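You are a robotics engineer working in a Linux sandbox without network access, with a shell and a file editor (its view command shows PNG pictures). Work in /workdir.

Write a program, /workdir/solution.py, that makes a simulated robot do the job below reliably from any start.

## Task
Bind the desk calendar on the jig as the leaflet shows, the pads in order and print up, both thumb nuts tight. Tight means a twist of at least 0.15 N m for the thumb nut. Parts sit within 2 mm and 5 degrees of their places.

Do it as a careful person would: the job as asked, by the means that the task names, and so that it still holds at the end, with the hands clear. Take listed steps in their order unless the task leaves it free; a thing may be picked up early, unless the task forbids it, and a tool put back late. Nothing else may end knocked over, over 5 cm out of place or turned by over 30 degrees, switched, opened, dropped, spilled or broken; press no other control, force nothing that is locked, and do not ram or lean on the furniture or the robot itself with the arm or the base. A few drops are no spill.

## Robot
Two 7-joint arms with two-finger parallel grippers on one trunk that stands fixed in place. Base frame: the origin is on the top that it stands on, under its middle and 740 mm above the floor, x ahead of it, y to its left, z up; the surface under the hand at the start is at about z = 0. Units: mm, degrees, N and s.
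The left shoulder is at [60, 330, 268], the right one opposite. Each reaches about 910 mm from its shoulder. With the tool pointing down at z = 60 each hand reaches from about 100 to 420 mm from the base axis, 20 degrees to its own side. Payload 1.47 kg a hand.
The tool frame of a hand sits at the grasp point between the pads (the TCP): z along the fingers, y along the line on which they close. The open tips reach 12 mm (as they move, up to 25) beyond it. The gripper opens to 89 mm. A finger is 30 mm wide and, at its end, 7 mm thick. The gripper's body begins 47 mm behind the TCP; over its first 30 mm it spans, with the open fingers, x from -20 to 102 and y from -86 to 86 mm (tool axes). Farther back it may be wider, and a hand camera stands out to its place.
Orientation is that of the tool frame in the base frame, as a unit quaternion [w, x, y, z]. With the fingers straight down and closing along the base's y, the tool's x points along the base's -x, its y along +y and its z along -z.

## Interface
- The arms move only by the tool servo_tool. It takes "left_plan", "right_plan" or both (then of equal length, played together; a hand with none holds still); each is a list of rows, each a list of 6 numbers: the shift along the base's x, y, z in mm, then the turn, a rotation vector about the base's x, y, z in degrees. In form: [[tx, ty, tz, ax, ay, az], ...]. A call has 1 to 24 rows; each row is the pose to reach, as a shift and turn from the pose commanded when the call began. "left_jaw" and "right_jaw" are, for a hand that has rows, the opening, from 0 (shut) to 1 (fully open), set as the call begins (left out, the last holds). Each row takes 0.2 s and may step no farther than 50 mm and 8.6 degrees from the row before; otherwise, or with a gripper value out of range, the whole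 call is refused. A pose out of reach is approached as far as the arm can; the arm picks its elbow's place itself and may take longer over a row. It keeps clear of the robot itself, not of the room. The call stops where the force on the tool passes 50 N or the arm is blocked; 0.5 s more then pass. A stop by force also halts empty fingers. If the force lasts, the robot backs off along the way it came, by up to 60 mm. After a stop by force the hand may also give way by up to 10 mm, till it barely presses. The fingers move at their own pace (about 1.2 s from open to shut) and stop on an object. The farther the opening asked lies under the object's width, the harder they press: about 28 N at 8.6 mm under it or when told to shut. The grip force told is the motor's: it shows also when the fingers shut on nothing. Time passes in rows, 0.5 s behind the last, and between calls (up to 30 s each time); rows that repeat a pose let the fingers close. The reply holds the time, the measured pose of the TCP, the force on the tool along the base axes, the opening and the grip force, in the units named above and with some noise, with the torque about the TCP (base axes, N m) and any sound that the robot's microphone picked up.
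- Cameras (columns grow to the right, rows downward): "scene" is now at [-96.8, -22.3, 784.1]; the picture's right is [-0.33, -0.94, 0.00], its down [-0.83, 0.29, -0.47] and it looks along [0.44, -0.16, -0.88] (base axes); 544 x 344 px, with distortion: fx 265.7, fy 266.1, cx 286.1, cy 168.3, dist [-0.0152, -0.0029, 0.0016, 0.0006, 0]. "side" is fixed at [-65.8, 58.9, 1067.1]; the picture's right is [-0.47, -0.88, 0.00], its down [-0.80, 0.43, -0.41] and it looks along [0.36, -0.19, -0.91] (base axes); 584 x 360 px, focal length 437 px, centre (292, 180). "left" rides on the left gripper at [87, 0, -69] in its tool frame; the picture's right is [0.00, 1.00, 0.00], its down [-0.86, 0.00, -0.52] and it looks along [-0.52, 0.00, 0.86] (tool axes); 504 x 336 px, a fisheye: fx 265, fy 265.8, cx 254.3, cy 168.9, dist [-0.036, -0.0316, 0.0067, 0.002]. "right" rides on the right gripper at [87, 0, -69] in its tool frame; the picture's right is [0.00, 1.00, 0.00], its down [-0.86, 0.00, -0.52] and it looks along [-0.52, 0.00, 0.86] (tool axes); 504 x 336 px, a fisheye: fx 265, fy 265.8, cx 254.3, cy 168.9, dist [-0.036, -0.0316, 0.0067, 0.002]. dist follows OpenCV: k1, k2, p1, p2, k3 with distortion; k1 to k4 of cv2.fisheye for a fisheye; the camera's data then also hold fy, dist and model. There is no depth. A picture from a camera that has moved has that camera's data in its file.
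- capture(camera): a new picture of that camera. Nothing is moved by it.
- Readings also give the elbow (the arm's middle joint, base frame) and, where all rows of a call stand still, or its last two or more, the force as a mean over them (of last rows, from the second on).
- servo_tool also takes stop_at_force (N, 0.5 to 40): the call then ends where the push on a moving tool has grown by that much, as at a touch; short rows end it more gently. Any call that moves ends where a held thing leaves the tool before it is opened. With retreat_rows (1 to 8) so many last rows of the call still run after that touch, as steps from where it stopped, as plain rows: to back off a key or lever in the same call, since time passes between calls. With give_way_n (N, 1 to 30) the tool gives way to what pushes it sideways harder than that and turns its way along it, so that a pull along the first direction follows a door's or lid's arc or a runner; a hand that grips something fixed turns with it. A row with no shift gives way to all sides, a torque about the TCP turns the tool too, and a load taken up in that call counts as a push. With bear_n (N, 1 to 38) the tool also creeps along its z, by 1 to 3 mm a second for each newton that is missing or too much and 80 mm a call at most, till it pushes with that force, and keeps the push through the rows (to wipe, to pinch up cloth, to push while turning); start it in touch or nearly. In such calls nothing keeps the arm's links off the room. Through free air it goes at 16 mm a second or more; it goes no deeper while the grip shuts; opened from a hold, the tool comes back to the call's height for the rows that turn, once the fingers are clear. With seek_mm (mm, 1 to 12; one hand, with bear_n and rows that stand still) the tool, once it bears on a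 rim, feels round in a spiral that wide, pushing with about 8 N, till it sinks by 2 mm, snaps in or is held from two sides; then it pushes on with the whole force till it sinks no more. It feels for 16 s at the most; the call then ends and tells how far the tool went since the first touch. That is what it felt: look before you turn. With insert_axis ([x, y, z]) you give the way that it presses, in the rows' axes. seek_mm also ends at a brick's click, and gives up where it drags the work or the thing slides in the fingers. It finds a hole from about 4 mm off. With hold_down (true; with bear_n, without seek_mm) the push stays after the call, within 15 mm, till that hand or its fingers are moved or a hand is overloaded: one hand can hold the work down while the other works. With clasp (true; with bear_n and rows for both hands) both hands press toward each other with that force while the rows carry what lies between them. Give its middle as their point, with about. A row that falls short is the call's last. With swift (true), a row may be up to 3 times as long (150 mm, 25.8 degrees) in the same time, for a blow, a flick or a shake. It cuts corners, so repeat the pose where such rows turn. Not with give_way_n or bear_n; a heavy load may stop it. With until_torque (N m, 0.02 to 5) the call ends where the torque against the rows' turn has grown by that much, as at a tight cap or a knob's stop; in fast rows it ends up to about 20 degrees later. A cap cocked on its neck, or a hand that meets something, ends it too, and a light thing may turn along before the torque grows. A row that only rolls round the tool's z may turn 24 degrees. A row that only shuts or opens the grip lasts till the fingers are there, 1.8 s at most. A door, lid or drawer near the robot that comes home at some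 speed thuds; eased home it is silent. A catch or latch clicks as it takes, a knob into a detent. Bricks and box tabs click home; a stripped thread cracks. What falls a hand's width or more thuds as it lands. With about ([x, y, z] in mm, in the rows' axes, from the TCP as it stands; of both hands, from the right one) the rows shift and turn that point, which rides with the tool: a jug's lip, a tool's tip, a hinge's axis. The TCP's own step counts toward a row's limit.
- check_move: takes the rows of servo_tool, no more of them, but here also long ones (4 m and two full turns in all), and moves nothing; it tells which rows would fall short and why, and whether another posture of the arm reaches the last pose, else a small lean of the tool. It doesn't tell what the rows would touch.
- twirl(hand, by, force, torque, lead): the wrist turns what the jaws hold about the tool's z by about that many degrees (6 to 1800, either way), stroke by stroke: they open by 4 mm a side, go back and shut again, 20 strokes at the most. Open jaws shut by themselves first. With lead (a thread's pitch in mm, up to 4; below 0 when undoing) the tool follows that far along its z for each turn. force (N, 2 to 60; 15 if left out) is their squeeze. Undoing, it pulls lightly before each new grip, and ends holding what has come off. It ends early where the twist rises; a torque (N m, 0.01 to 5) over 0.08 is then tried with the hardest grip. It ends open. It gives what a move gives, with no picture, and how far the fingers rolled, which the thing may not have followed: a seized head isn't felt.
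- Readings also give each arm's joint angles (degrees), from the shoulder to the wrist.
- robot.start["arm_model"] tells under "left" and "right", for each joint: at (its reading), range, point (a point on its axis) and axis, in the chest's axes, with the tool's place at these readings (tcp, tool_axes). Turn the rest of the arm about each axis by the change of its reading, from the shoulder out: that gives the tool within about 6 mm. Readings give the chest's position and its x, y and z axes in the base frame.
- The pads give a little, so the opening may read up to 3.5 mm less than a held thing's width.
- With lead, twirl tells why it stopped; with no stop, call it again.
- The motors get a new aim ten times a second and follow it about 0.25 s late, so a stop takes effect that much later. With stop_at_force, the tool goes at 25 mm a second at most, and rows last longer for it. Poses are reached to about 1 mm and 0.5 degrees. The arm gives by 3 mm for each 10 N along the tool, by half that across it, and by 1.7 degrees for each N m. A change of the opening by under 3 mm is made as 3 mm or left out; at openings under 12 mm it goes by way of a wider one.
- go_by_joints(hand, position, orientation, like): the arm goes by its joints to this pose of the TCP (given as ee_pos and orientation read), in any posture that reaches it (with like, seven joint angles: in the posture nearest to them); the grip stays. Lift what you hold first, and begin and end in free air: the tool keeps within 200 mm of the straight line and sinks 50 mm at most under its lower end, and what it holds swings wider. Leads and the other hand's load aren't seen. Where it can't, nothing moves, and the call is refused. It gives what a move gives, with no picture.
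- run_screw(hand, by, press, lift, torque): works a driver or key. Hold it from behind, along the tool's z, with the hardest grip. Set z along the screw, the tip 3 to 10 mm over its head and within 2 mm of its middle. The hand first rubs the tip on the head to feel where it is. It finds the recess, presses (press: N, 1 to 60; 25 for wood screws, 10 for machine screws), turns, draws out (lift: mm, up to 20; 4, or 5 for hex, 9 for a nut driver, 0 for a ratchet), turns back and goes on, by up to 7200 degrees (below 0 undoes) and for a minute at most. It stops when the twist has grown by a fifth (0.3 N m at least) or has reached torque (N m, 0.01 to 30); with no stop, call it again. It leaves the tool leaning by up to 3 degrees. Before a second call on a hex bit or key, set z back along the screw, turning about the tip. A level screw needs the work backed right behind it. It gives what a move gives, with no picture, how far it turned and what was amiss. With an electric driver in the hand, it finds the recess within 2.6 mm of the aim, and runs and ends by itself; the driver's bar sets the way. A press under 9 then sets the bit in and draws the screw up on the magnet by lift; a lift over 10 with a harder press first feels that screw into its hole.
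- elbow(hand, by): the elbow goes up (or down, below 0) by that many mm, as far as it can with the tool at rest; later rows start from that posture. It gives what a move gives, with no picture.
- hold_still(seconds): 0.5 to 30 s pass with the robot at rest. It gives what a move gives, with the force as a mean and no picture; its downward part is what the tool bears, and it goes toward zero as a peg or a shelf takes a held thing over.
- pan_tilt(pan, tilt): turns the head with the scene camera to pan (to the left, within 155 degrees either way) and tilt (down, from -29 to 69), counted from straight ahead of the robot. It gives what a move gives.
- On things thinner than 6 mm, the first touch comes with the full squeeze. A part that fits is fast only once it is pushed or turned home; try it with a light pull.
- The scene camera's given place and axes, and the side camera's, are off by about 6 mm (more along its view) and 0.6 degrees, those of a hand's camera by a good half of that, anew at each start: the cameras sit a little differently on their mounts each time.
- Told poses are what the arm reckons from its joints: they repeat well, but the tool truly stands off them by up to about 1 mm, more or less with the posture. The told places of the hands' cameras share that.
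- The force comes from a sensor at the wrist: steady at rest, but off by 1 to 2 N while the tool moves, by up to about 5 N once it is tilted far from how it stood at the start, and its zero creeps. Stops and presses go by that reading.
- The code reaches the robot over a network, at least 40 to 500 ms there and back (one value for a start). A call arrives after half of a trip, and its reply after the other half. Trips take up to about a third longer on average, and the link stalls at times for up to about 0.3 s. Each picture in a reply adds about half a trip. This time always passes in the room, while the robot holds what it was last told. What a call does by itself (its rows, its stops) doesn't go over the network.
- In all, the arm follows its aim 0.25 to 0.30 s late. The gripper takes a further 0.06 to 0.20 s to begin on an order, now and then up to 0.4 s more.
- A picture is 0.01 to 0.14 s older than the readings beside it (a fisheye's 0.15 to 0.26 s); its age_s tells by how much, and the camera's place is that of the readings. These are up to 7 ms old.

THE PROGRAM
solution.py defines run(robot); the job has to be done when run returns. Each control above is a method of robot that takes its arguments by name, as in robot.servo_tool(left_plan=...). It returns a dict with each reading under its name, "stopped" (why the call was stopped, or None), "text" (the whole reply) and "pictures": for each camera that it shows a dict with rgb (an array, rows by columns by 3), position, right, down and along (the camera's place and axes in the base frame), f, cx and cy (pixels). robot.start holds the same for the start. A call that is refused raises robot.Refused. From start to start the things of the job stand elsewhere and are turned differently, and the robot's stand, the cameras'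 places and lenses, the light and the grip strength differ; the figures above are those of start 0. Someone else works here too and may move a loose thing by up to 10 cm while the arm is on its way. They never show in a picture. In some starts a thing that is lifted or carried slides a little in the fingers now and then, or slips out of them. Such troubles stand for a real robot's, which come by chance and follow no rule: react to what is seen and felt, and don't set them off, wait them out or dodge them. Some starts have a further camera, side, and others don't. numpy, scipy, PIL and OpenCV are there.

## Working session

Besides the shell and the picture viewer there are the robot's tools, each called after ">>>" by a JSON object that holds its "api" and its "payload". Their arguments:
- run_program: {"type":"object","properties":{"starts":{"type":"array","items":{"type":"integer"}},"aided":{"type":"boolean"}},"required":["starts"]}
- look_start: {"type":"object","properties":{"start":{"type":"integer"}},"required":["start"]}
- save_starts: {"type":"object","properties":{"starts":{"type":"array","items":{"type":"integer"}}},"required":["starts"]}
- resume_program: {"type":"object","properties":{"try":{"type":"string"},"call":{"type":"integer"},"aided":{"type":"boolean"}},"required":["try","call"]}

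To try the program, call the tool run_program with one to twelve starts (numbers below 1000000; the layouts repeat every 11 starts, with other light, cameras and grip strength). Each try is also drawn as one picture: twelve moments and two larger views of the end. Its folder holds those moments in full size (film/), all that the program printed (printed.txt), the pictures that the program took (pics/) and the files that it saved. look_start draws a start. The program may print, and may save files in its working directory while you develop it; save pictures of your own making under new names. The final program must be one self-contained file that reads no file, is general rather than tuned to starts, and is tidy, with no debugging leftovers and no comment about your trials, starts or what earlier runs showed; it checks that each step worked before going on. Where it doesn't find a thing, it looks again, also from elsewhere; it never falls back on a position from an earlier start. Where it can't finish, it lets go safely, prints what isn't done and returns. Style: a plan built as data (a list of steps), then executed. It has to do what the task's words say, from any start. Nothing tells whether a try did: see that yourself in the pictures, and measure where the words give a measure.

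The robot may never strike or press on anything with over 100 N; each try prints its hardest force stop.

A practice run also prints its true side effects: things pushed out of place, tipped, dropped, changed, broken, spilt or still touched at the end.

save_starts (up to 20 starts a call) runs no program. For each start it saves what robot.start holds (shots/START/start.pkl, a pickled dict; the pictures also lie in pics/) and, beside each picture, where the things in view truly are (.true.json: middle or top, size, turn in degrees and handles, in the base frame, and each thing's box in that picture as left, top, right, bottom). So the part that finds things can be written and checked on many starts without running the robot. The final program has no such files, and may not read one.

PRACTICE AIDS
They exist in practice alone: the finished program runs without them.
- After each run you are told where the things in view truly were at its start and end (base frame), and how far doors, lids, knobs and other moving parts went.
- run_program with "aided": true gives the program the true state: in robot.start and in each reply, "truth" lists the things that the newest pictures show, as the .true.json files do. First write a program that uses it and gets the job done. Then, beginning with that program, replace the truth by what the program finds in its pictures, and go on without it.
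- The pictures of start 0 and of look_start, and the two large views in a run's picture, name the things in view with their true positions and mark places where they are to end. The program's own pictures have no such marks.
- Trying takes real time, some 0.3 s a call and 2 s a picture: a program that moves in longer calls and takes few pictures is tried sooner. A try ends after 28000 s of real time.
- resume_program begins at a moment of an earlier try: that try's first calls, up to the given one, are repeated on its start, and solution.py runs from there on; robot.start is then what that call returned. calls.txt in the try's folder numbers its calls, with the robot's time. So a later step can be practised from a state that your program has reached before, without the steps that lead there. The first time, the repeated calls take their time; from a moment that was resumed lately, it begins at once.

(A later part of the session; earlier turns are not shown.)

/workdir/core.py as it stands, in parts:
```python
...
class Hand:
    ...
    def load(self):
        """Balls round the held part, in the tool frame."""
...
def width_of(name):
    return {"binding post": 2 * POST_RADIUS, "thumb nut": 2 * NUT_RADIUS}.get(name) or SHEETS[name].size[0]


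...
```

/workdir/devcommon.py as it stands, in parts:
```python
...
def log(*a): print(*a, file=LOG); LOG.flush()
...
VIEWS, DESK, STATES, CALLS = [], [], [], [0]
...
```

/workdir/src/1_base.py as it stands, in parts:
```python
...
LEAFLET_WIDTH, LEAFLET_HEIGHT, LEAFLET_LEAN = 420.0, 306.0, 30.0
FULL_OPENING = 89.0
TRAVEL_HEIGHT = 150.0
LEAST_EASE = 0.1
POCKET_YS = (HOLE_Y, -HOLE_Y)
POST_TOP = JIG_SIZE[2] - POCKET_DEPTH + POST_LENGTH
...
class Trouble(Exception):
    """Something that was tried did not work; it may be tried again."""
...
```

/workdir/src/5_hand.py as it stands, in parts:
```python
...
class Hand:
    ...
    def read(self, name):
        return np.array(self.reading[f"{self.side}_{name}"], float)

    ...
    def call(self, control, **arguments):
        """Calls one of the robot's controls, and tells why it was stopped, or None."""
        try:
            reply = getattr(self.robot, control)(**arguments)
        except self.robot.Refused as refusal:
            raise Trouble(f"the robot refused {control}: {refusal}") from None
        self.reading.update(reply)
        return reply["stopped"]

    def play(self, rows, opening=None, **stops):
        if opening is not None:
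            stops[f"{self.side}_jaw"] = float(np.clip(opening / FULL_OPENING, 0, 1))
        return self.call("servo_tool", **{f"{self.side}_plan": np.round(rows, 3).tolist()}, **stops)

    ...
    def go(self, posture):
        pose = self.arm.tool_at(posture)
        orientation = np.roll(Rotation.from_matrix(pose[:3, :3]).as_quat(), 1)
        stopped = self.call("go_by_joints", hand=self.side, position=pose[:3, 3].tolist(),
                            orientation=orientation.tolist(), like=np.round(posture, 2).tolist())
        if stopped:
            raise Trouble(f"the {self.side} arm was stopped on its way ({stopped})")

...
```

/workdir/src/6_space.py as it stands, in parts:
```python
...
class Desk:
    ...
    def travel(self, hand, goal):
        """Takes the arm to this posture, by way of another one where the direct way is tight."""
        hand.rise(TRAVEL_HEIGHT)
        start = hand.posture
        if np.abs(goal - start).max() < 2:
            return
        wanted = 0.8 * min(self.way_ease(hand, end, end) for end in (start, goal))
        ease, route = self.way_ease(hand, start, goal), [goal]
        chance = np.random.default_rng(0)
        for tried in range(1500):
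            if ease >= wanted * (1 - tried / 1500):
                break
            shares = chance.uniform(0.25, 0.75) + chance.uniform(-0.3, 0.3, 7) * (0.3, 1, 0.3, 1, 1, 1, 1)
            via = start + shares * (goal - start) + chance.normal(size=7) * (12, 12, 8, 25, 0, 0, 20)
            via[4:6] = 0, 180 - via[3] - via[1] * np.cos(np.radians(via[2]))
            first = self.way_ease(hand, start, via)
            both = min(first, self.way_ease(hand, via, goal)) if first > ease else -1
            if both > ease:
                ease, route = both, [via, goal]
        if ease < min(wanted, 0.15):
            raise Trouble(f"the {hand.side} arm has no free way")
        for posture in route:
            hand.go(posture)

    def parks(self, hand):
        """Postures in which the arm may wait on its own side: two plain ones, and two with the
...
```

```bash
cd /workdir && cat src/7a_grips.py src/7b_look.py
```

```text
# ---------------------------------------------------------------- how to take a part

@dataclass
class Choice:
    """One way to take a part to a seat."""
    merit: float
    hand: Hand
    grip: np.ndarray        # the tool's pose in the part's frame
    idle: np.ndarray        # the other arm's posture meanwhile
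    posture: np.ndarray     # the arm's posture above the part
    key: tuple


def width_of(name):
    return {"binding post": 2 * POST_RADIUS, "thumb nut": 2 * NUT_RADIUS}.get(name) or SHEETS[name].size[0]


def clear_opening(name):
    return width_of(name) + 15


def grip_at(name, tips, yaw, tilt):
    """The tool's pose with its fingertips at this point; a tilt raises the camera's side."""
    return turn(z=yaw) @ shift(*tips) @ DOWN @ turn(y=tilt) @ shift(z=-tip_depth(width_of(name)))


def grips_of(part, to_bind):
    """The grips on a part as pairs of a strain and the tool's pose in the part's frame. A nut
    that is to be screwed on has to sit on the tool's axis."""
    name, yaws = part.name, range(0, 360, 15)
    if name == "thumb nut":
        ways = [(0, 0)] if to_bind else itertools.product((0, -7, 7), (0, 15, 30))
        return [(abs(along) / 50 + tilt / 100, grip_at(name, (along, 0, 3.5 + tilt / 4), yaw, tilt))
                for along, tilt in ways for yaw in yaws]
    if name == "binding post":
        return [(tilt / 70, grip_at(name, (5, 0, 30 + tilt / 8), yaw, tilt)) for tilt in (0, 15, 30) for yaw in yaws]
    grips = []
    for yaw, tilt, along in itertools.product((90, -90), (0, 10, 20, 30, 40, -10), (0, -12, 12, -23, 23)):
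        corner = -2.5 - 0.05 * abs(tilt) if part.pose[2, 3] > 8 else SHEETS[name].size[2] / 2 - 1.5
        lean = np.radians(tilt)
        tips = (along + 15 * np.sign(tilt) * (1 - np.cos(lean)), 0, corner + 15 * abs(np.sin(lean)))
        grips.append((abs(tilt) / 80 + abs(along) / 200, grip_at(name, tips, yaw, tilt)))
    return grips


def seats_of(name, slot, stack):
    """The poses in the jig's frame in which this part may go on a stack so high."""
    if name == "binding post":
        return [level(POCKET_X, POCKET_YS[slot], JIG_SIZE[2] - POCKET_DEPTH, yaw) for yaw in range(0, 360, 90)]
    if name == "thumb nut":
        return [level(POCKET_X, POCKET_YS[slot], stack, yaw) for yaw in range(0, 360, 30)]
    hole_x = SHEETS[name].hole_x
    return [level(POCKET_X - hole_x, 0, stack, yaw) for yaw in ((0,) if hole_x else (0, 180))]


def spare_seats(desk, part):
    """Poses in the jig's frame at the roomiest place on the desk between the arms."""
    things = [*desk.low_boxes(part)[1:], leaflet_box(desk.leaflet)]
    spots = [(x, y, 15.0) for x in range(230, 440, 20) for y in range(-220, 160, 20)]
    x, y, _ = max(spots, key=lambda spot: gap_to_boxes(np.array([[spot]]), 0, things))
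    return [inverse(desk.jig) @ level(x, y, 0, yaw) for yaw in range(0, 360, 45)]


def best_seat(desk, hand, part, grip, seats, idle=None, beat=0.0):
    """The ease, the posture above it and the seat that suit this grip best."""
    best, low = (beat, None, None), desk.low_boxes(part)
    for seat in seats:
        tool = hand.jig @ shift(z=10) @ seat @ grip
        poses = [above(tool), tool]
        if part.name == "thumb nut" and seat[2, 3] > JIG_SIZE[2]:
            poses += [tool @ turn(z=roll) for roll in (60, 120, 60, 0, -60)]
        ease, posture = desk.reach(hand, poses, clear_opening(part.name), low, idle, best[0])
        if posture is not None:
            best = (ease, posture, seat)
    return best


def choose(desk, part, seats, grips, mishaps):
    """The best way to take this part to one of the seats, or None; mishaps lists ways that failed."""
    options = []
    for hand in desk.hands:
        for index, idle in enumerate(desk.parks(desk.other(hand))):
            bother = 0.05 * index + (0.05 + abs(idle[2]) / 1000) * (np.abs(desk.other(hand).posture - idle).max() > 15)
            for number, (strain, grip) in enumerate(grips):
                key = (part.name, hand.side, number)
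                options.append((strain + bother + 0.3 * mishaps.count(key), hand, idle, grip, key))
    best, low, opening = None, desk.low_boxes(part), clear_opening(part.name)
    for strain, hand, idle, grip, key in sorted(options, key=lambda option: option[0]):
        beat = LEAST_EASE if best is None else best.merit + strain + 0.03
        if beat >= 1:
            break
        tool = part.pose @ grip
        ease, posture = desk.reach(hand, [above(tool), tool], opening, low, idle, beat)
        if posture is not None:
            seat_ease, seat_posture, _ = best_seat(desk, hand, part, grip, seats, idle, beat)
            if seat_posture is not None:
                best = Choice(min(ease, seat_ease) - strain, hand, grip, idle, posture, key)
    return best


# ---------------------------------------------------------------- looking round

class Lookout:
    """Finds the jig and the parts, and keeps the desk's record of them."""

    def __init__(self, desk):
        self.desk = desk
        self.doubts = []    # places that are worth a closer look

    def view_of(self, picture, mount=(0.0,) * 6):
        balls = [hand.arm.balls(hand.posture, hand.opening) for hand in self.desk.hands]
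        centres = np.vstack([MAST_BALLS[:, :3]] + [centres[0] for centres, _ in balls])
        radii = np.concatenate([MAST_BALLS[:, 3]] + [radii for _, radii in balls])
        return View(picture, (centres, radii), self.desk.leaflet, mount)

    def look(self, hand):
        return self.view_of(self.desk.robot.capture(camera=hand.side)["pictures"][hand.side], hand.mount)

    def overviews(self):
        """Pictures of the whole desk: those of the start, then new ones with the head turned."""
        robot = self.desk.robot
        yield from (robot.start["pictures"][name] for name in ("scene", "side") if name in robot.start["pictures"])
        for pan, tilt in ((-15, 58), (10, 62), (-35, 55), (0, 48)):
            robot.pan_tilt(pan=pan, tilt=tilt)
            yield robot.capture(camera="scene")["pictures"]["scene"]

    def find_jig(self):
        desk = self.desk
        for picture in self.overviews():
            view = self.view_of(picture)
            seen = find_flat(view, "jig", 0, (300, 0, 450), 4.0)
            leaflet = None if seen is None else find_leaflet(view, seen.pose)
            if leaflet is not None:
                desk.jig, desk.leaflet = on_desk(seen.pose), leaflet
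                return
        raise Trouble("the jig and its leaflet were not found")

    def calibrate(self, hand):
        """Looks at the jig from four sides and two heights, and so learns how the camera sits."""
        desk, sightings = self.desk, []
        desk.park(desk.other(hand))
        x, y = desk.jig[:2, 3]
        bearing = np.degrees(np.arctan2(y - hand.arm.shoulder[1], x - hand.arm.shoulder[0]))
        stops = []
        for roll in (50, 135, 225, 310):
            low = level(x, y, 85, bearing + roll) @ DOWN
            ways = [desk.reach(hand, [low @ shift(0, aside, -110), low], FULL_OPENING, desk.low_boxes(), beat=0.3)
                    for aside in (70, -70)]
            posture = max(ways, key=lambda way: way[0])[1]
            stops += [] if posture is None else [(posture, low)]
        for posture, low in sorted(stops, key=lambda stop: stop[0][6], reverse=bool(hand.posture[6] > 0)):
            desk.travel(hand, posture)
            views = [self.look(hand)]
            hand.move(low)
            for view in views + [self.look(hand)]:
                seen = find_flat(view, "jig", 0, (x, y, 45))
                sightings += [] if seen is None else [(view, seen.pose)]
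        if len(sightings) < 4:
            raise Trouble(f"the {hand.side} camera does not show the jig")
        hand.mount, hand.jig = calibration(sightings)
        if np.abs(hand.mount[3:]).max() > 3:
            raise Trouble(f"the views of the jig by the {hand.side} camera make no sense")
        desk.leaflet = shift(*(hand.jig - desk.jig)[:3, 3]) @ desk.leaflet
        desk.jig = hand.jig
        for view, _ in sightings:
            view.camera = view.told @ small_motion(hand.mount)
        return [view for view, _ in sightings]

    def look_from(self, x, y, hands):
        """A view of the desk round this point by the first hand that gets there, or None."""
        desk = self.desk
        for hand in hands:
            idle, options = desk.parks(desk.other(hand))[0], []
            for yaw, (height, back) in itertools.product(range(0, 360, 45), ((220, 0), (170, 60))):
                pose = level(x, y, height, yaw) @ shift(-back) @ DOWN
                ease, posture = desk.reach(hand, [pose], hand.opening, desk.low_boxes(), idle, 0.5)
                if posture is not None:
                    options.append((ease - back / 400 - np.abs(posture - hand.posture).max() / 1000, posture))
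            if options:
                desk.park(desk.other(hand), idle)
                desk.travel(hand, max(options, key=lambda option: option[0])[1])
                return self.look(hand)
        return None

    def note(self, view, names):
        """Records what the view shows of the parts with these names, and returns those parts."""
        desk, noted = self.desk, []
        view = without(view, [(part.name, part.pose) for part in desk.parts if part.bound])
        sightings, doubts = find_brass(view)
        self.doubts += [place for place in doubts if self.on_top(place)]
        x, y, _ = view.on_level([view.centre - (0, 40)], 0)[0]
        for name in names:
            if name in SHEETS and (view.likeness(name) * view.free > 0.5).sum() > 500:
                known = desk.loose(name)
                z = known[0].pose[2, 3] if known else 0 if name == "header bar" else 10
                region = (*known[0].pose[:2, 3], 130) if known else (x, y, 280)
                seen = find_flat(view, name, z, region, 3.0)
                sightings.append(seen and rested(view, seen))
        sightings = [seen for seen in sightings if seen and self.on_top(seen.pose[:3, 3])]
        for seen in sightings:
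            kin = [part for part in desk.loose(seen.name)
                   if all(other is seen or apart(other.pose, part.pose) > 12 for other in sightings)]
            part = min(kin, key=lambda part: apart(part.pose, seen.pose), default=None)
            if seen.name in desk.missing() and (part is None or apart(part.pose, seen.pose) > 12):
                part = Part(seen.name, seen.pose, seen.grain)
                desk.parts.append(part)
            if part is not None:
                if seen.grain < part.grain + 0.1 or apart(part.pose, seen.pose) > 6:
                    part.update(seen)
                if part.name in SHEETS and abs(part.pose[2, 3] - RAIL_HEIGHT) < 6:
                    desk.racks[part.name] = rack_boxes(part.pose)
                noted.append(part)
        return noted

    def on_top(self, place):
        """Whether this point lies over the desk."""
        x, y, _ = carry(inverse(self.desk.jig), place)
        return place[0] > 40 and x < 400 and -500 < y < 640

    def search(self, views=()):
        """Looks over the desk till all parts are on record: at doubtful places first, then
        wherever most is still unseen."""
        desk, views = self.desk, list(views)
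        cells = [(x, y, 0.0) for x in range(110, 700, 50) for y in range(-650, 500, 50)]
        cells = np.array([cell for cell in cells if self.on_top(cell)
                          and gap_to_boxes(np.array([[cell]]) + (0, 0, 20), 0, [leaflet_box(desk.leaflet)]) > 0])
        closeness = np.exp(-(np.linalg.norm(cells[:, None] - cells, axis=2) / 120) ** 2)
        worth = np.exp(-np.linalg.norm(cells - desk.jig[:3, 3], axis=1) / 300)
        visited = []
        for _ in range(45):
            for view in views:
                self.note(view, desk.missing())
                worth *= [0.15 if view.grain(cell) < 1.3 and view.shows(ring(30, 0, *cell[:2])) > 0.9 else 1 for cell in cells]
            if not desk.missing():
                self.doubts = []
                return
            settled = [(spot, 45) for spot in visited] + [(part.pose[:3, 3], 20 if part.name in BRASS else 110) for part in desk.parts]
            self.doubts = [place for place in self.doubts
                           if all(np.hypot(*(place - other)[:2]) > reach for other, reach in settled)]
            spot = self.doubts[0] if self.doubts else cells[(closeness @ worth * worth ** 0.3).argmax()]
            visited.append(spot)
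            worth *= 1 - 0.8 * np.exp(-(np.linalg.norm((cells - spot)[:, :2], axis=1) / 80) ** 2)
            hands = sorted(desk.hands, key=lambda hand: np.hypot(*(hand.pose[:3, 3] - spot)[:2]))
            view = self.look_from(*spot[:2], hands)
            views = [] if view is None else [view]
        raise Trouble("not found: " + ", ".join(desk.missing()))

    def locate(self, hand, part):
        """Looks at a loose part from close by, and tells by how many mm or degrees it has moved."""
        before, view = part.pose, self.look(hand)
        part.grain = np.inf
        if part not in self.note(view, [part.name]):
            seen = fit(view, part.name, part.pose, level_freedom(part.name, part.pose), 4.0)
            if seen.support < 0.75 or seen.shown < 0.5:
                self.lose(part)
                raise Trouble(f"the {part.name} is no longer where it was")
            part.update(seen)
        return np.abs(difference(before, part.pose)).max()

    def lose(self, part):
        self.desk.parts.remove(part)
        self.doubts.insert(0, part.pose[:3, 3])

    def inspect(self, hand):
        """Sees how the held part sits between the fingers, and returns the view."""
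        name, view = hand.part.name, self.look(hand)
        seen = fit(view, name, hand.pose @ inverse(hand.grip), HELD_FREEDOM[name if name in BRASS else "sheet"], 4.0)
        if seen.support < 0.6:
            raise Trouble(f"the {name} is not to be seen between the fingers")
        hand.grip = inverse(seen.pose) @ hand.pose
        return view


HELD_FREEDOM = {"binding post": (2, 2, 1, 2, 2, 8), "thumb nut": (2, 2, 0.5, 1, 1, 0), "sheet": (2, 3, 1.5, 3, 1, 2)}


def on_desk(pose):
    return level(pose[0, 3], pose[1, 3], 0, yaw_of(pose))


def calibration(sightings):
    """The camera's mount and the jig's pose that agree best with these views of the jig."""
    views, poses = zip(*sightings)
    values = np.r_[np.zeros(6), poses[0][:2, 3], yaw_of(poses[0])]
    for reach in (2.0, 1.5):
        edges = [fit(view, "jig", pose, (3, 3, 3, 0.5, 0.5, 1), reach) for view, pose in zip(views, poses)]

        def misses(values):
            jig = level(*values[6:8], 0, values[8])
            return np.concatenate([
                ((view.project(carry(jig, seen.points), view.told @ small_motion(values[:6])) - seen.pixels)
                 * seen.outward).sum(axis=1) for view, seen in zip(views, edges)] + [values[:6] / (10, 10, 10, 1, 1, 1)])

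        values = least_squares(misses, least_squares(misses, values).x, loss="cauchy", f_scale=0.5).x
        jig = level(*values[6:8], 0, values[8])
        poses = [view.camera @ inverse(view.told @ small_motion(values[:6])) @ jig for view in views]
    if np.median(np.abs(misses(values))) > 1.5:
        raise Trouble("the views of the jig do not agree")
    return values[:6], jig
```

```bash
cd /workdir && cat src/8_job.py devcommon.py dev.sh build.sh dev_job.py dev_nut2.py
```

```text
# ---------------------------------------------------------------- the job

class Binder:
    """Carries out the steps of the plan."""

    def __init__(self, robot):
        self.desk = Desk(robot)
        self.eyes = Lookout(self.desk)
        self.mishaps = []

    def prepare(self):
        self.eyes.find_jig()
        self.eyes.search([view for hand in self.desk.hands for view in self.eyes.calibrate(hand)])

    def bind(self, name, slot):
        """One step of the plan."""
        desk = self.desk
        seats = seats_of(name, slot, desk.stack())
        self.eyes.search()
        part = min(desk.loose(name), key=lambda part: apart(part.pose, desk.jig @ seats[0]))
        hand = self.take(part, seats)
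        seat = self.bring(hand, seats)
        {"binding post": self.set_post, "thumb nut": self.screw_on}.get(name, self.thread)(hand, seat)
        self.release(hand)
        seen = fit(self.eyes.look(hand), name, hand.jig @ seat, (2, 2, 2, 2, 2, 2), 3.0)
        part.pose, part.bound = desk.jig @ seat, True

    def take(self, part, seats):
        """Picks the part up so that it can go to one of the seats, and returns the hand."""
        desk, name = self.desk, part.name
        for _ in range(4):
            choice = choose(desk, part, seats, grips_of(part, True), self.mishaps)
            if choice is None:
                raise Trouble(f"no hand can take the {name}")
            hand = choice.hand
            desk.park(desk.other(hand), choice.idle)
            desk.travel(hand, choice.posture)
            if self.eyes.locate(hand, part) < 8:
                hand.move(shift(z=35) @ part.pose @ choice.grip, 20.0, clear_opening(name))
                if self.eyes.locate(hand, part) < 8:
                    break
        else:
            raise Trouble(f"the {name} does not stay in one place")
        self.mishaps.append(choice.key)
        tool = part.pose @ choice.grip
        hand.settle(shift(z=25) @ tool)
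        if hand.slide(tool, 4.0, stop_at_force=6.0) and hand.pose[2, 3] > tool[2, 3] + 2.5:
            raise Trouble(f"the fingers met something on their way to the {name}")
        hand.jaws(max(0.0, width_of(name) - 9))
        if not -4.5 < hand.opening - width_of(name) < 3:
            raise Trouble(f"the fingers did not close on the {name}")
        hand.part, hand.grip = part, inverse(part.pose) @ hand.pose
        hand.move(shift(z=25) @ hand.pose, 6.0)
        self.eyes.inspect(hand)
        self.mishaps.pop()
        return hand

    def bring(self, hand, seats):
        """Carries the held part to above the seat that suits best, and returns that seat."""
        _, posture, seat = best_seat(self.desk, hand, hand.part, hand.grip, seats)
        if posture is None:
            raise Trouble(f"the {hand.part.name} cannot reach its place as it is held")
        self.desk.travel(hand, posture)
        self.eyes.inspect(hand)
        return seat

    def release(self, hand):
        hand.jaws(clear_opening(hand.part.name))
        hand.part = None
        hand.move(shift(z=45) @ hand.pose, 9.0)

    def set_post(self, hand, seat):
        """Stands the post on the jig beside its pocket, to feel the top and to see both at one
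        level, then lowers it into the pocket."""
        name = hand.part.name
        beside = shift(0, -20 * np.sign(seat[1, 3]), POCKET_DEPTH) @ seat
        hand.move(hand.jig @ shift(z=8) @ beside @ hand.grip, 20.0)
        if not hand.lower(16):
            raise Trouble("the post does not meet the jig")
        top, view = hand.pose[2, 3], self.eyes.look(hand)
        post = hand.pose @ inverse(hand.grip)
        jig = fit(without(view, [(name, post)]), "jig", hand.jig, (2, 2, 1, 0.3, 0.3, 0.5), 2.0).pose
        post[2, 3] = jig[2, 3] + JIG_SIZE[2]
        hand.grip = inverse(fit(view, name, post, (2, 2, 0, 1, 1, 5), 2.0).pose) @ hand.pose
        hand.move(shift(z=3) @ hand.pose)
        if not hand.ease_down(jig @ shift(z=-3) @ seat @ hand.grip, top - POCKET_DEPTH + 1.5, 3.0):
            raise Trouble("the post does not go into its pocket")

    def thread(self, hand, seat):
        """Lowers a sheet over both posts, till the fingertips are just above the stack."""
        over = shift(z=POST_TOP - seat[2, 3]) @ seat
        hand.move(hand.jig @ shift(z=12) @ over @ hand.grip, 20.0)
        self.eyes.inspect(hand)
        hand.move(hand.jig @ shift(z=5) @ over @ hand.grip)
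        goal = hand.jig @ shift(z=3) @ seat @ hand.grip
        if not hand.ease_down(goal, goal[2, 3] + 2.5, 7.0):
            raise Trouble("the sheet does not go down the posts")

    def screw_on(self, hand, seat):
        raise Trouble("not yet")


# ================================================================ development hook
import pickle, time, traceback, base64, sys
np.set_printoptions(precision=2, suppress=True, linewidth=220)
LOG = open("log.txt", "w")
def log(*a): print(*a, file=LOG); LOG.flush()
def fmt(p): return "(%.1f %.1f %.1f | %.1f %.1f %.1f)" % (*p[:3, 3], *Rotation.from_matrix(p[:3, :3]).as_euler("xyz", degrees=True))
VIEWS, DESK, STATES, CALLS = [], [], [], [0]
class Counting:
    def __init__(self, robot): self._r = robot; self.start = robot.start; self.Refused = robot.Refused
    def __getattr__(self, name):
        f = getattr(self._r, name)
        def call(**k):
            CALLS[0] += 1
            try: r = f(**k)
            except self.Refused as e: log(CALLS[0], name, "REFUSED", e); raise
            side = k.get("hand") or ("left" if "left_plan" in k else "right" if "right_plan" in k else None)
            if side:
                p = shift(*r[side + "_ee_pos"]); p[:3, :3] = Rotation.from_quat(np.roll(r[side + "_orientation"], -1)).as_matrix()
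                rows = k.get(side + "_plan"); rest = {a: b for a, b in k.items() if a not in (side + "_plan", "hand", "position", "orientation", "like")}
                log(CALLS[0], "%.0fs" % r["time"], name[:5], side[0], (len(rows), np.round(rows[-1], 1).tolist()) if rows else "", rest or "", "->", fmt(p @ DOWN), "F", r[side + "_force"], "M", r[side + "_moment"], "o", r[side + "_opening"], r["stopped"] or "")
                extra = [l for l in r["text"].split("\n") if not l.startswith(("left_", "right_", "time", "chest", "head pan"))]
                if name not in ("go_by_joints", "servo_tool") or r["stopped"] or "sound" in r["text"]: log("    text:", " | ".join(extra)[:400])
            else: log(CALLS[0], name, k, "view", len(VIEWS))
            if r.get("truth"): log("    truth", [(t["name"], t["centre"]) for t in (r["truth"] if isinstance(r["truth"], list) else [])][:0])
            return r
        return call
_view_init = View.__init__
def _init(self, picture, robot_balls, leaflet=None, mount=(0.0,) * 6):
    _view_init(self, picture, robot_balls, leaflet, mount)
    self.number = len(VIEWS)
    VIEWS.append(dict(picture=picture, balls=robot_balls, leaflet=leaflet, mount=np.array(mount), call=CALLS[0], fits=[], parts=[(p.name, p.pose, p.bound) for p in DESK[0].parts],
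                      hands=[(h.side, h.pose, h.opening, h.jig, h.part and h.part.name, h.grip) for h in DESK[0].hands]))
View.__init__ = _init
_desk_init = Desk.__init__
def _dinit(self, robot):
    _desk_init(self, robot); DESK.append(self)
Desk.__init__ = _dinit
_fit = fit
def fit(view, name, pose, freedom, reach, *a, **k):
    s = _fit(view, name, pose, freedom, reach, *a, **k)
    who = sys._getframe(1).f_code.co_name
    if who not in ("<listcomp>", "find_flat", "find_brass", "calibration"):
        log("    fit", who, name, fmt(s.pose), "d", difference(pose, s.pose), "shown %.2f sup %.2f open %.2f miss %.2f" % (s.shown, s.support, s.openings, s.miss))
        VIEWS[view.number]["fits"].append((name, s.pose))
    return s
_update = Part.update
def _upd(self, seen):
    _update(self, seen); log("    seen", self.name, fmt(self.pose), "grain %.2f sup %.2f" % (seen.grain, seen.support))
    VIEWS[-1]["fits"].append((self.name, self.pose))
Part.update = _upd
_choose = choose
def choose(desk, part, *a, **k):
    c = _choose(desk, part, *a, **k)
    log("    choose", part.name, fmt(part.pose), c and (c.hand.side, round(c.merit, 2), fmt(part.pose @ c.grip @ DOWN), c.idle.round().tolist()))
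    return c
_trouble_init = Trouble.__init__
def _tinit(self, *a): _trouble_init(self, *a); log("!!! TROUBLE", *a)
Trouble.__init__ = _tinit
def state_of(binder):
    d = binder.desk
    return dict(calls=CALLS[0], jig=d.jig, leaflet=d.leaflet, racks=d.racks.copy(), parts=[dict(vars(p)) for p in d.parts],
                hands=[(h.mount, h.jig, d.parts.index(h.part) if h.part in d.parts else None, h.grip) for h in d.hands])
def restore(binder, S):
    d = binder.desk; d.jig, d.leaflet, d.racks = S["jig"], S["leaflet"], S["racks"]; CALLS[0] = S["calls"]
    d.parts = [Part(**p) for p in S["parts"]]
    for h, (m, j, i, g) in zip(d.hands, S["hands"]): h.mount, h.jig, h.grip, h.part = m, j, g, None if i is None else d.parts[i]
def mark(binder, label):
    log("=====", len(STATES), label, "call", CALLS[0], "cpu %.0f" % time.process_time()); STATES.append((label, pickle.loads(pickle.dumps(state_of(binder)))))
def marking(method):
    f = getattr(Binder, method)
    def g(self, *a, **k):
        mark(self, (method,) + tuple(x for x in a if isinstance(x, (str, int)) or x is None)); return f(self, *a, **k)
    setattr(Binder, method, g)
for m in ("bind", "set_post", "screw_on", "thread"): marking(m)
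def dump():
    pickle.dump(dict(views=VIEWS, mounts={h.side: h.mount for h in DESK[0].hands}, jigs={h.side: h.jig for h in DESK[0].hands}), open("views.pkl", "wb"))
    pickle.dump(STATES, open("states.pkl", "wb"))
STATE = None
#!/bin/bash
# dev.sh HOOK [RUN STATE]: builds solution.py with the hook, from a saved state if given
cd /workdir
cat devcommon.py > /tmp/hook.py
if [ -n "$2" ]; then python3 - "$2" "$3" >> /tmp/hook.py <<'P'
import pickle,sys,base64,glob
d=glob.glob('runs/'+sys.argv[1]+'*')[0]; label,S=pickle.load(open(d+'/states.pkl','rb'))[int(sys.argv[2])]
print('STATE = pickle.loads(base64.b64decode(%r))'%base64.b64encode(pickle.dumps(S))); print(d,label,'call',S['calls'],file=sys.stderr)
P
fi
cat $1 >> /tmp/hook.py; ./build.sh /tmp/hook.py
#!/bin/bash
cd /workdir
cat src/[1-9]*.py > core.py
if [ "$1" = final ]; then cp core.py solution.py; else cat core.py ${1:-dev.py} > solution.py; fi
python3 -c "import ast;ast.parse(open('/workdir/solution.py').read())"
def run(robot):
    b = Binder(Counting(robot))
    try:
        if STATE: restore(b, STATE)
        else: b.prepare()
        for name, slot in PLAN[sum(p.bound for p in b.desk.parts):]:
            b.bind(name, slot)
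    except Exception:
        traceback.print_exc(limit=-2)
    print("calls", CALLS[0], "views", len(VIEWS), "time", b.desk.hands[0].reading["time"], "cpu", round(time.process_time()))
    dump()
def run(robot):
    b = Binder(Counting(robot)); restore(b, STATE); h = b.desk.hands[0]
    try:
        nut = lambda: inverse(h.jig) @ h.pose @ inverse(h.grip)
        seat = level(POCKET_X, HOLE_Y, POST_TOP, yaw_of(nut()))
        h.move(h.jig @ shift(z=10) @ seat @ h.grip, 20.0)
        b.eyes.inspect(h)
        h.settle(h.jig @ shift(z=4) @ seat @ h.grip)
        h.lower(14, 1.0, 4.0); log("nut", fmt(nut()))
        b.eyes.inspect(h)
        for _ in range(3):
            h.play([[0, 0, 0, 0, 0, -8 * k] for k in range(1, 9)], bear_n=5); log("nut", fmt(nut()))
        h.play([[0, 0, k * .5, 0, 0, 0] for k in range(1, 9)], stop_at_force=4); log("nut", fmt(nut()))
        b.eyes.inspect(h)
        mark(b, "engaged")
        for _ in range(4):
            h.call("twirl", hand="left", by=720, torque=0.25, lead=1.0); log("nut", fmt(nut()))
            b.eyes.inspect(h); log("nut", fmt(nut()))
    except Exception:
        traceback.print_exc(limit=-2)
    dump()
```

```bash
cd /workdir && ls runs && ./lg.sh 016 "twirl|text|nut" 330 | tail -40; cat lg.sh vw.py; cat start0/pics/000_left.json; ls shots | head -50
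```

```text
002_start0
003_start0
004_start0
005_start0
007_start14
008_start14
009_start12
009_start13
009_start16
009_start18
009_start21
010_start0
011_start0
012_start0
013_start0
014_start0
015_start0
016_start0
    fit inspect thumb nut (300.7 -128.2 86.5 | 0.1 -0.3 90.2) d [ 0.25  0.14  0.22  0.39  0.01 -0.  ] shown 0.55 sup 0.94 open 0.00 miss 0.28
nut (14.5 44.6 74.0 | -0.4 -0.1 90.2)
    fit inspect thumb nut (301.1 -129.0 74.2 | -0.2 -0.6 90.2) d [ 0.17 -0.33  0.27  0.52  0.2   0.  ] shown 0.58 sup 0.92 open 0.00 miss 0.36
nut (14.4 42.7 74.1 | -0.2 -0.2 26.1)
nut (13.7 42.7 73.8 | -0.4 -0.9 -38.2)
nut (13.1 44.9 73.2 | -0.2 -0.5 -102.2)
nut (13.2 45.3 74.9 | -0.3 -0.4 -102.0)
    fit inspect thumb nut (300.4 -126.0 74.9 | -0.4 -0.7 -102.0) d [ 0.83  2.03  0.   -0.25  0.2   0.  ] shown 0.56 sup 0.77 open 0.00 miss 0.54
310 606s twirl l  {'by': 720, 'torque': 0.25, 'lead': 1.0} -> (300.3 -130.7 101.9 | -0.3 -0.6 78.1) F [0.1, 1.4, -0.4] M [-0.2, 0.02, 0.0] o 34.9 
    text: fingers rolled: 720.0 | strokes: 6
nut (13.8 40.6 73.6 | -0.2 -1.5 78.0)
    fit inspect thumb nut (299.9 -131.8 72.7 | -0.7 -0.4 78.0) d [-0.27  0.9  -0.88 -1.07 -0.19 -0.01] shown 1.00 sup 0.89 open 0.00 miss 0.43
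nut (13.5 41.5 72.7 | -0.7 -0.4 78.0)
312 657s twirl l  {'by': 720, 'torque': 0.25, 'lead': 1.0} -> (298.6 -129.7 99.7 | -0.7 -0.7 77.5) F [0.0, 1.3, -0.2] M [-0.17, 0.0, 0.0] o 34.9 
    text: fingers rolled: 720.0 | strokes: 6
nut (12.0 42.5 70.5 | -1.0 -0.6 77.4)
    fit inspect thumb nut (299.9 -131.3 70.2 | -1.1 -0.1 77.4) d [ 1.5  -0.5  -0.29 -0.44  0.03 -0.01] shown 1.00 sup 0.93 open 0.00 miss 0.42
nut (13.5 42.0 70.2 | -1.1 -0.1 77.4)
314 695s twirl l  {'by': 720, 'torque': 0.25, 'lead': 1.0} -> (299.2 -130.0 98.7 | 0.2 -0.9 11.7) F [0.2, 1.1, 0.0] M [-0.16, 0.04, 0.0] o 34.6 the twist at the wrist rose to the torque asked for
    text: fingers rolled: 441.0 | strokes: 5 | stopped: the twist at the wrist rose to the torque asked for
nut (11.8 42.0 69.2 | -0.1 -0.3 11.6)
    fit inspect thumb nut (297.9 -129.2 68.6 | 0.2 0.3 11.6) d [-0.32  2.1  -0.63  0.23  0.71  0.  ] shown 1.00 sup 0.82 open 0.00 miss 0.48
nut (11.5 44.1 68.6 | 0.2 0.3 11.6)
316 708s twirl l  {'by': 720, 'torque': 0.25, 'lead': 1.0} -> (298.7 -129.8 98.5 | 0.3 -0.8 -0.6) F [0.3, 1.6, -0.2] M [-0.23, 0.05, 0.0] o 33.6 the twist at the wrist rose to the torque asked for
    text: fingers rolled: 8.0 | strokes: 2 | stopped: the twist at the wrist rose to the torque asked for
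nut (11.1 44.6 68.4 | 0.3 0.5 -0.7)
    fit inspect thumb nut (297.8 -128.5 68.6 | 0.7 0.3 -0.7) d [ 0.22  0.24  0.23  0.34 -0.13 -0.  ] shown 1.00 sup 0.85 open 0.00 miss 0.40
nut (11.3 44.8 68.6 | 0.7 0.3 -0.7)
#!/bin/bash
# lg.sh RUN [grep pattern]
grep -v "^    text: .*\(force on the tool changed\)" runs/$1*/log.txt | sed "s/stop_at_force/sf/; s/servo //; s/stopped in row.*changed by.*/STOP/; s/np.float64//; s/0\.0, 0\.0, 0\.0\]/]/; s/\(_jaw': [0-9]\.[0-9][0-9]\)[0-9]*/\1/" | grep -E "${2:-.}" | cut -c1-${3:-170}
from t1 import *
import glob,sys
from fitdev import show
def load(run):
    D=pickle.load(open(glob.glob(f'runs/{run}*/views.pkl')[0],'rb')); out=[]
    for n,w in enumerate(D['views']):
        p=w['picture']; side=min(w['hands'],key=lambda h:np.linalg.norm(h[1][:3,3]-p['position']))
        v=View(p,w['balls'],w['leaflet'],D['mounts'][side[0]] if p.get('model')=='fisheye' else np.zeros(6)); v.rgb=p['rgb']; v.side=side[0]; v.hand=side; v.n=n; v.jig=D['jigs'][side[0]]; v.fits=w['fits']; v.parts=w['parts']; out.append(v)
    return out
def paint(v,fits,k=2,box=None,col=(0,255,255)):
    im=cv2.resize(v.rgb,None,fx=k,fy=k,interpolation=cv2.INTER_CUBIC)
    for name,pose in fits:
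        for u in v.project(carry(pose,outline(v,name,pose)[0])): cv2.circle(im,tuple(np.round((u+.5)*k-.5).astype(int).tolist()),0 if k<3 else 1,col,-1)
    if box: im=im[int(box[1]*k):int(box[3]*k),int(box[0]*k):int(box[2]*k)].copy()
    cv2.putText(im,str(v.n),(3,16),0,.6,(255,255,255),2); return im
if __name__=='__main__':
    V=load(sys.argv[1]); k=float(sys.argv[2]); box=[int(a) for a in sys.argv[3].split(',')] if sys.argv[3]!='-' else None
    show([paint(V[int(n)],V[int(n)].fits,k,box) for n in sys.argv[4:]],1560)
{"position": [370.8, -70.9, 294.6], "right": [-0.0011, 1.0, 0.0006], "down": [0.8558, 0.0007, 0.5173], "along": [0.5173, 0.0011, -0.8558], "f": 265.0, "cx": 254.3, "cy": 168.9, "fy": 265.8, "dist": [-0.036, -0.0316, 0.0067, 0.002], "model": "fisheye", "age_s": 0.2}0
1
10
11
12
13
14
15
16
17
18
19
2
20
21
22
23
24
25
26
27
28
29
3
30
4
5
6
7
8
9
```

View /workdir/start0/pics/000_side.png

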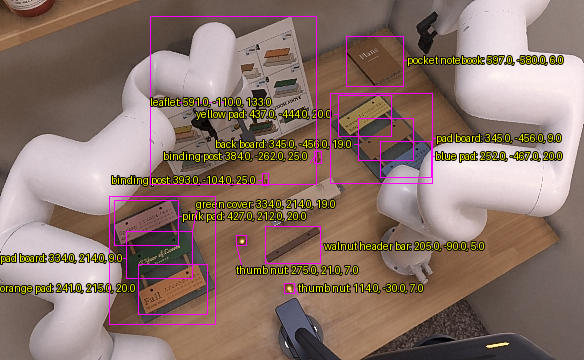

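```bash
cd /workdir && cat t1.py | head -40; python3 - <<'P'
import pickle,numpy as np
from scipy.spatial.transform import Rotation as R
np.set_printoptions(precision=2,suppress=True,linewidth=200)
for s in range(0,31,3):
    S=pickle.load(open(f'shots/{s}/start.pkl','rb'))
    o=[]
    for side in('left','right'):
        p=S['pictures'][side]; Rm=R.from_quat(np.roll(S[side+'_orientation'],-1)).as_matrix()
        o+=[Rm.T@(np.array(p['position'])-S[side+'_ee_pos']), Rm.T@p['along']]
    print(s,*o)
P
grep -h -i -m3 "capture" runs/00[2-5]*/printed.txt runs/00[2-5]*/calls.txt | head; grep -n "capture" *.py | grep -v "^core\|^solution" | head
```

```text
from core import *
import pickle,json,core
np.set_printoptions(precision=2,suppress=True,linewidth=200)
def start_view(i,cam):
    S=pickle.load(open(f'shots/{i}/start.pkl','rb'))
    if cam not in S['pictures']: return None,S
    C=[MAST_BALLS[:9,:3]];R=[MAST_BALLS[:9,3]]
    for h in('left','right'):
        c,r=Arm(h,S).balls(S[h+'_joint angles'],89); C.append(c[0]);R.append(r)
    return View(S['pictures'][cam],(np.vstack(C),np.concatenate(R))),S
def truth(i):
    T={}
    import glob
    for f in glob.glob(f'shots/{i if i<31 else i%11}/pics/*.true.json'):
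        for t in json.load(open(f))['things']: t['name']=t['name'].replace('walnut ',''); T[(t['name'],tuple(t['centre']))]=t
    return list(T.values())
def jigof(i): return level(*( (236,-123.5) if i%11==3 else (336,-173.5) if i%11>5 else (286,-173.5)),0)
if __name__=='__main__':
    st={}
    w0=core.wood_among
    def w(c): r=w0(c); st.setdefault('wood',[]).append(r); return r
    core.wood_among=w
    for i in range(31):
        for cam in('scene','left','right'):
            v,S=start_view(i,cam)
            g=np.stack(np.meshgrid(np.linspace(-1,1,7),np.linspace(-1,1,15)),-1).reshape(-1,2)
            items=[(t['name'],level(*t['centre'][:2],t['foot_top_z'][1],t['yaw']+90),(t['size'][1],t['size'][0])) for t in truth(i) if t['name'] in SHEETS]+[('jig',jigof(i)@shift(z=30),(52,170))]
            for n,p,s in items:
                X=carry(p,np.c_[g*np.array(s)*0.3,g[:,0]*0])
                if v.shows(X)>0.9: st.setdefault(n+' '+('scene' if cam=='scene' else 'hand'),[]).append(np.median(sample(v.colour,v.project(X)),axis=0))
    for k in sorted(st): a=np.array(st[k]); print(k.ljust(20),len(a),np.median(a,0),a.std(0),a.min(0),a.max(0))
    ims=[]
    for i,cam in((3,'scene'),(14,'left'),(20,'right')):
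        v,S=start_view(i,cam); im=v.rgb.copy(); im[v.free<.5]=im[v.free<.5]*.5+[100,0,0]; ims.append(im[:336,:504])
    cv2.imwrite('/tmp/m.png',np.hstack(ims)[...,::-1])
0 [ 86.3   1.3 -69.9] [-0.52  0.    0.86] [ 85.5    0.16 -69.5 ] [-0.52  0.    0.86]
3 [ 87.04  -1.13 -69.63] [-0.52  0.    0.86] [ 88.    0.1 -69.5] [-0.52  0.    0.86]
6 [ 87.4    1.36 -69.6 ] [-0.52  0.    0.86] [ 85.36   0.9  -69.67] [-0.52 -0.    0.86]
9 [ 86.4   0.9 -69.5] [-0.52  0.    0.86] [ 85.56  -0.2  -69.87] [-0.52  0.    0.86]
12 [ 86.2   -0.93 -69.6 ] [-0.52 -0.    0.86] [ 87.5  -0.5 -69.5] [-0.52  0.    0.86]
15 [ 87.    0.9 -69.6] [-0.52  0.    0.86] [ 85.9    0.43 -69.6 ] [-0.52  0.    0.86]
18 [ 86.4   0.8 -69.5] [-0.52  0.    0.86] [ 85.66   0.06 -69.67] [-0.52 -0.    0.86]
21 [ 86.     0.97 -69.5 ] [-0.52  0.    0.85] [ 85.7   -0.84 -69.7 ] [-0.52  0.    0.86]
24 [ 86.6   1.1 -69.4] [-0.52 -0.    0.86] [ 85.76  -0.16 -69.57] [-0.52 -0.    0.86]
27 [ 87.3   1.1 -69.6] [-0.52  0.    0.86] [ 85.64   0.8  -69.43] [-0.52  0.    0.86]
30 [ 87.2   -1.03 -69.7 ] [-0.52 -0.    0.86] [ 87.86   0.18 -69.68] [-0.52  0.    0.86]
2 1.7 s capture
4 4.1 s capture
6 5.9 s capture
2 2.4 s capture
4 4.3 s capture
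6 7.2 s capture
14 31.0 s capture
16 33.4 s capture
18 36.6 s capture
devlib.py:30:        p=s.robot.capture(camera=h)['pictures'][h]; s.log.append(dict(tag=tag,hand=h,pic=p,read={k:v for k,v in s.r.items() if k not in('pictures','truth','arm_model')}))
```

```bash
cd /workdir && python3 - <<'P'
import pickle
S=pickle.load(open('shots/0/start.pkl','rb'))
print(S['arm_model']['left']['range'], list(S.keys()))
P
python3 - <<'P'
import re
def sub(path, a, b, n=1):
    s=open(path).read(); assert s.count(a)>=1,(path,a); open(path,'w').write(s.replace(a,b) if n==0 else s.replace(a,b,n))
sub('/workdir/src/5_hand.py','''    def play(self, rows''','''    def photograph(self):
        """A new picture. Its place is reckoned from the TCP, so that what it shows and what the
        fingers do share one frame."""
        self.call("capture", camera=self.side)
        picture = self.reading["pictures"][self.side]
        axes = np.array([picture["right"], picture["down"], picture["along"]]).T
        return dict(picture, position=self.read("ee_pos") - axes @ TCP_IN_CAMERA)

    def play(self, rows''')
sub('/workdir/src/5_hand.py','''        return reply["stopped"]
''','''        if self.part and self.opening < width_of(self.part.name) - 4.5:
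            raise Trouble(f"the {self.part.name} slipped out of the fingers")
        return reply.get("stopped")
''')
sub('/workdir/src/1_base.py','FULL_OPENING = 89.0\n','FULL_OPENING = 89.0\nTCP_IN_CAMERA = (0.0, 38.2, 104.4)\nTIGHTENING_TORQUE, THREAD_PITCH = 0.25, 1.0\n')
sub('/workdir/src/7b_look.py','self.desk.robot.capture(camera=hand.side)["pictures"][hand.side]','hand.photograph()')
sub('/workdir/src/6_space.py','''            hand.go(posture)
''','''            hand.go(posture)
        hand.call("hold_still", seconds=0.5)
''')
sub('/workdir/devcommon.py','''else: log(CALLS[0], name, k, "view", len(VIEWS))''','''else: log(CALLS[0], name, k, "view", len(VIEWS), list(r) if CALLS[0] < 8 else "")''')
P
```

```text
[[-175.0, 175.0], [-116.0, 118.0], [-175.0, 175.0], [-3.0, 181.0], [-175.0, 175.0], [-95.0, 178.0], [-175.0, 175.0]] ['stopped', 'text', 'time', 'left_ee_pos', 'left_orientation', 'left_force', 'left_moment', 'left_opening', 'left_grip_force', 'left_joint angles', 'left_elbow', 'right_ee_pos', 'right_orientation', 'right_force', 'right_moment', 'right_opening', 'right_grip_force', 'right_joint angles', 'right_elbow', 'chest position', 'chest axes', 'head pan, tilt', 'pictures', 'arm_model']
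```

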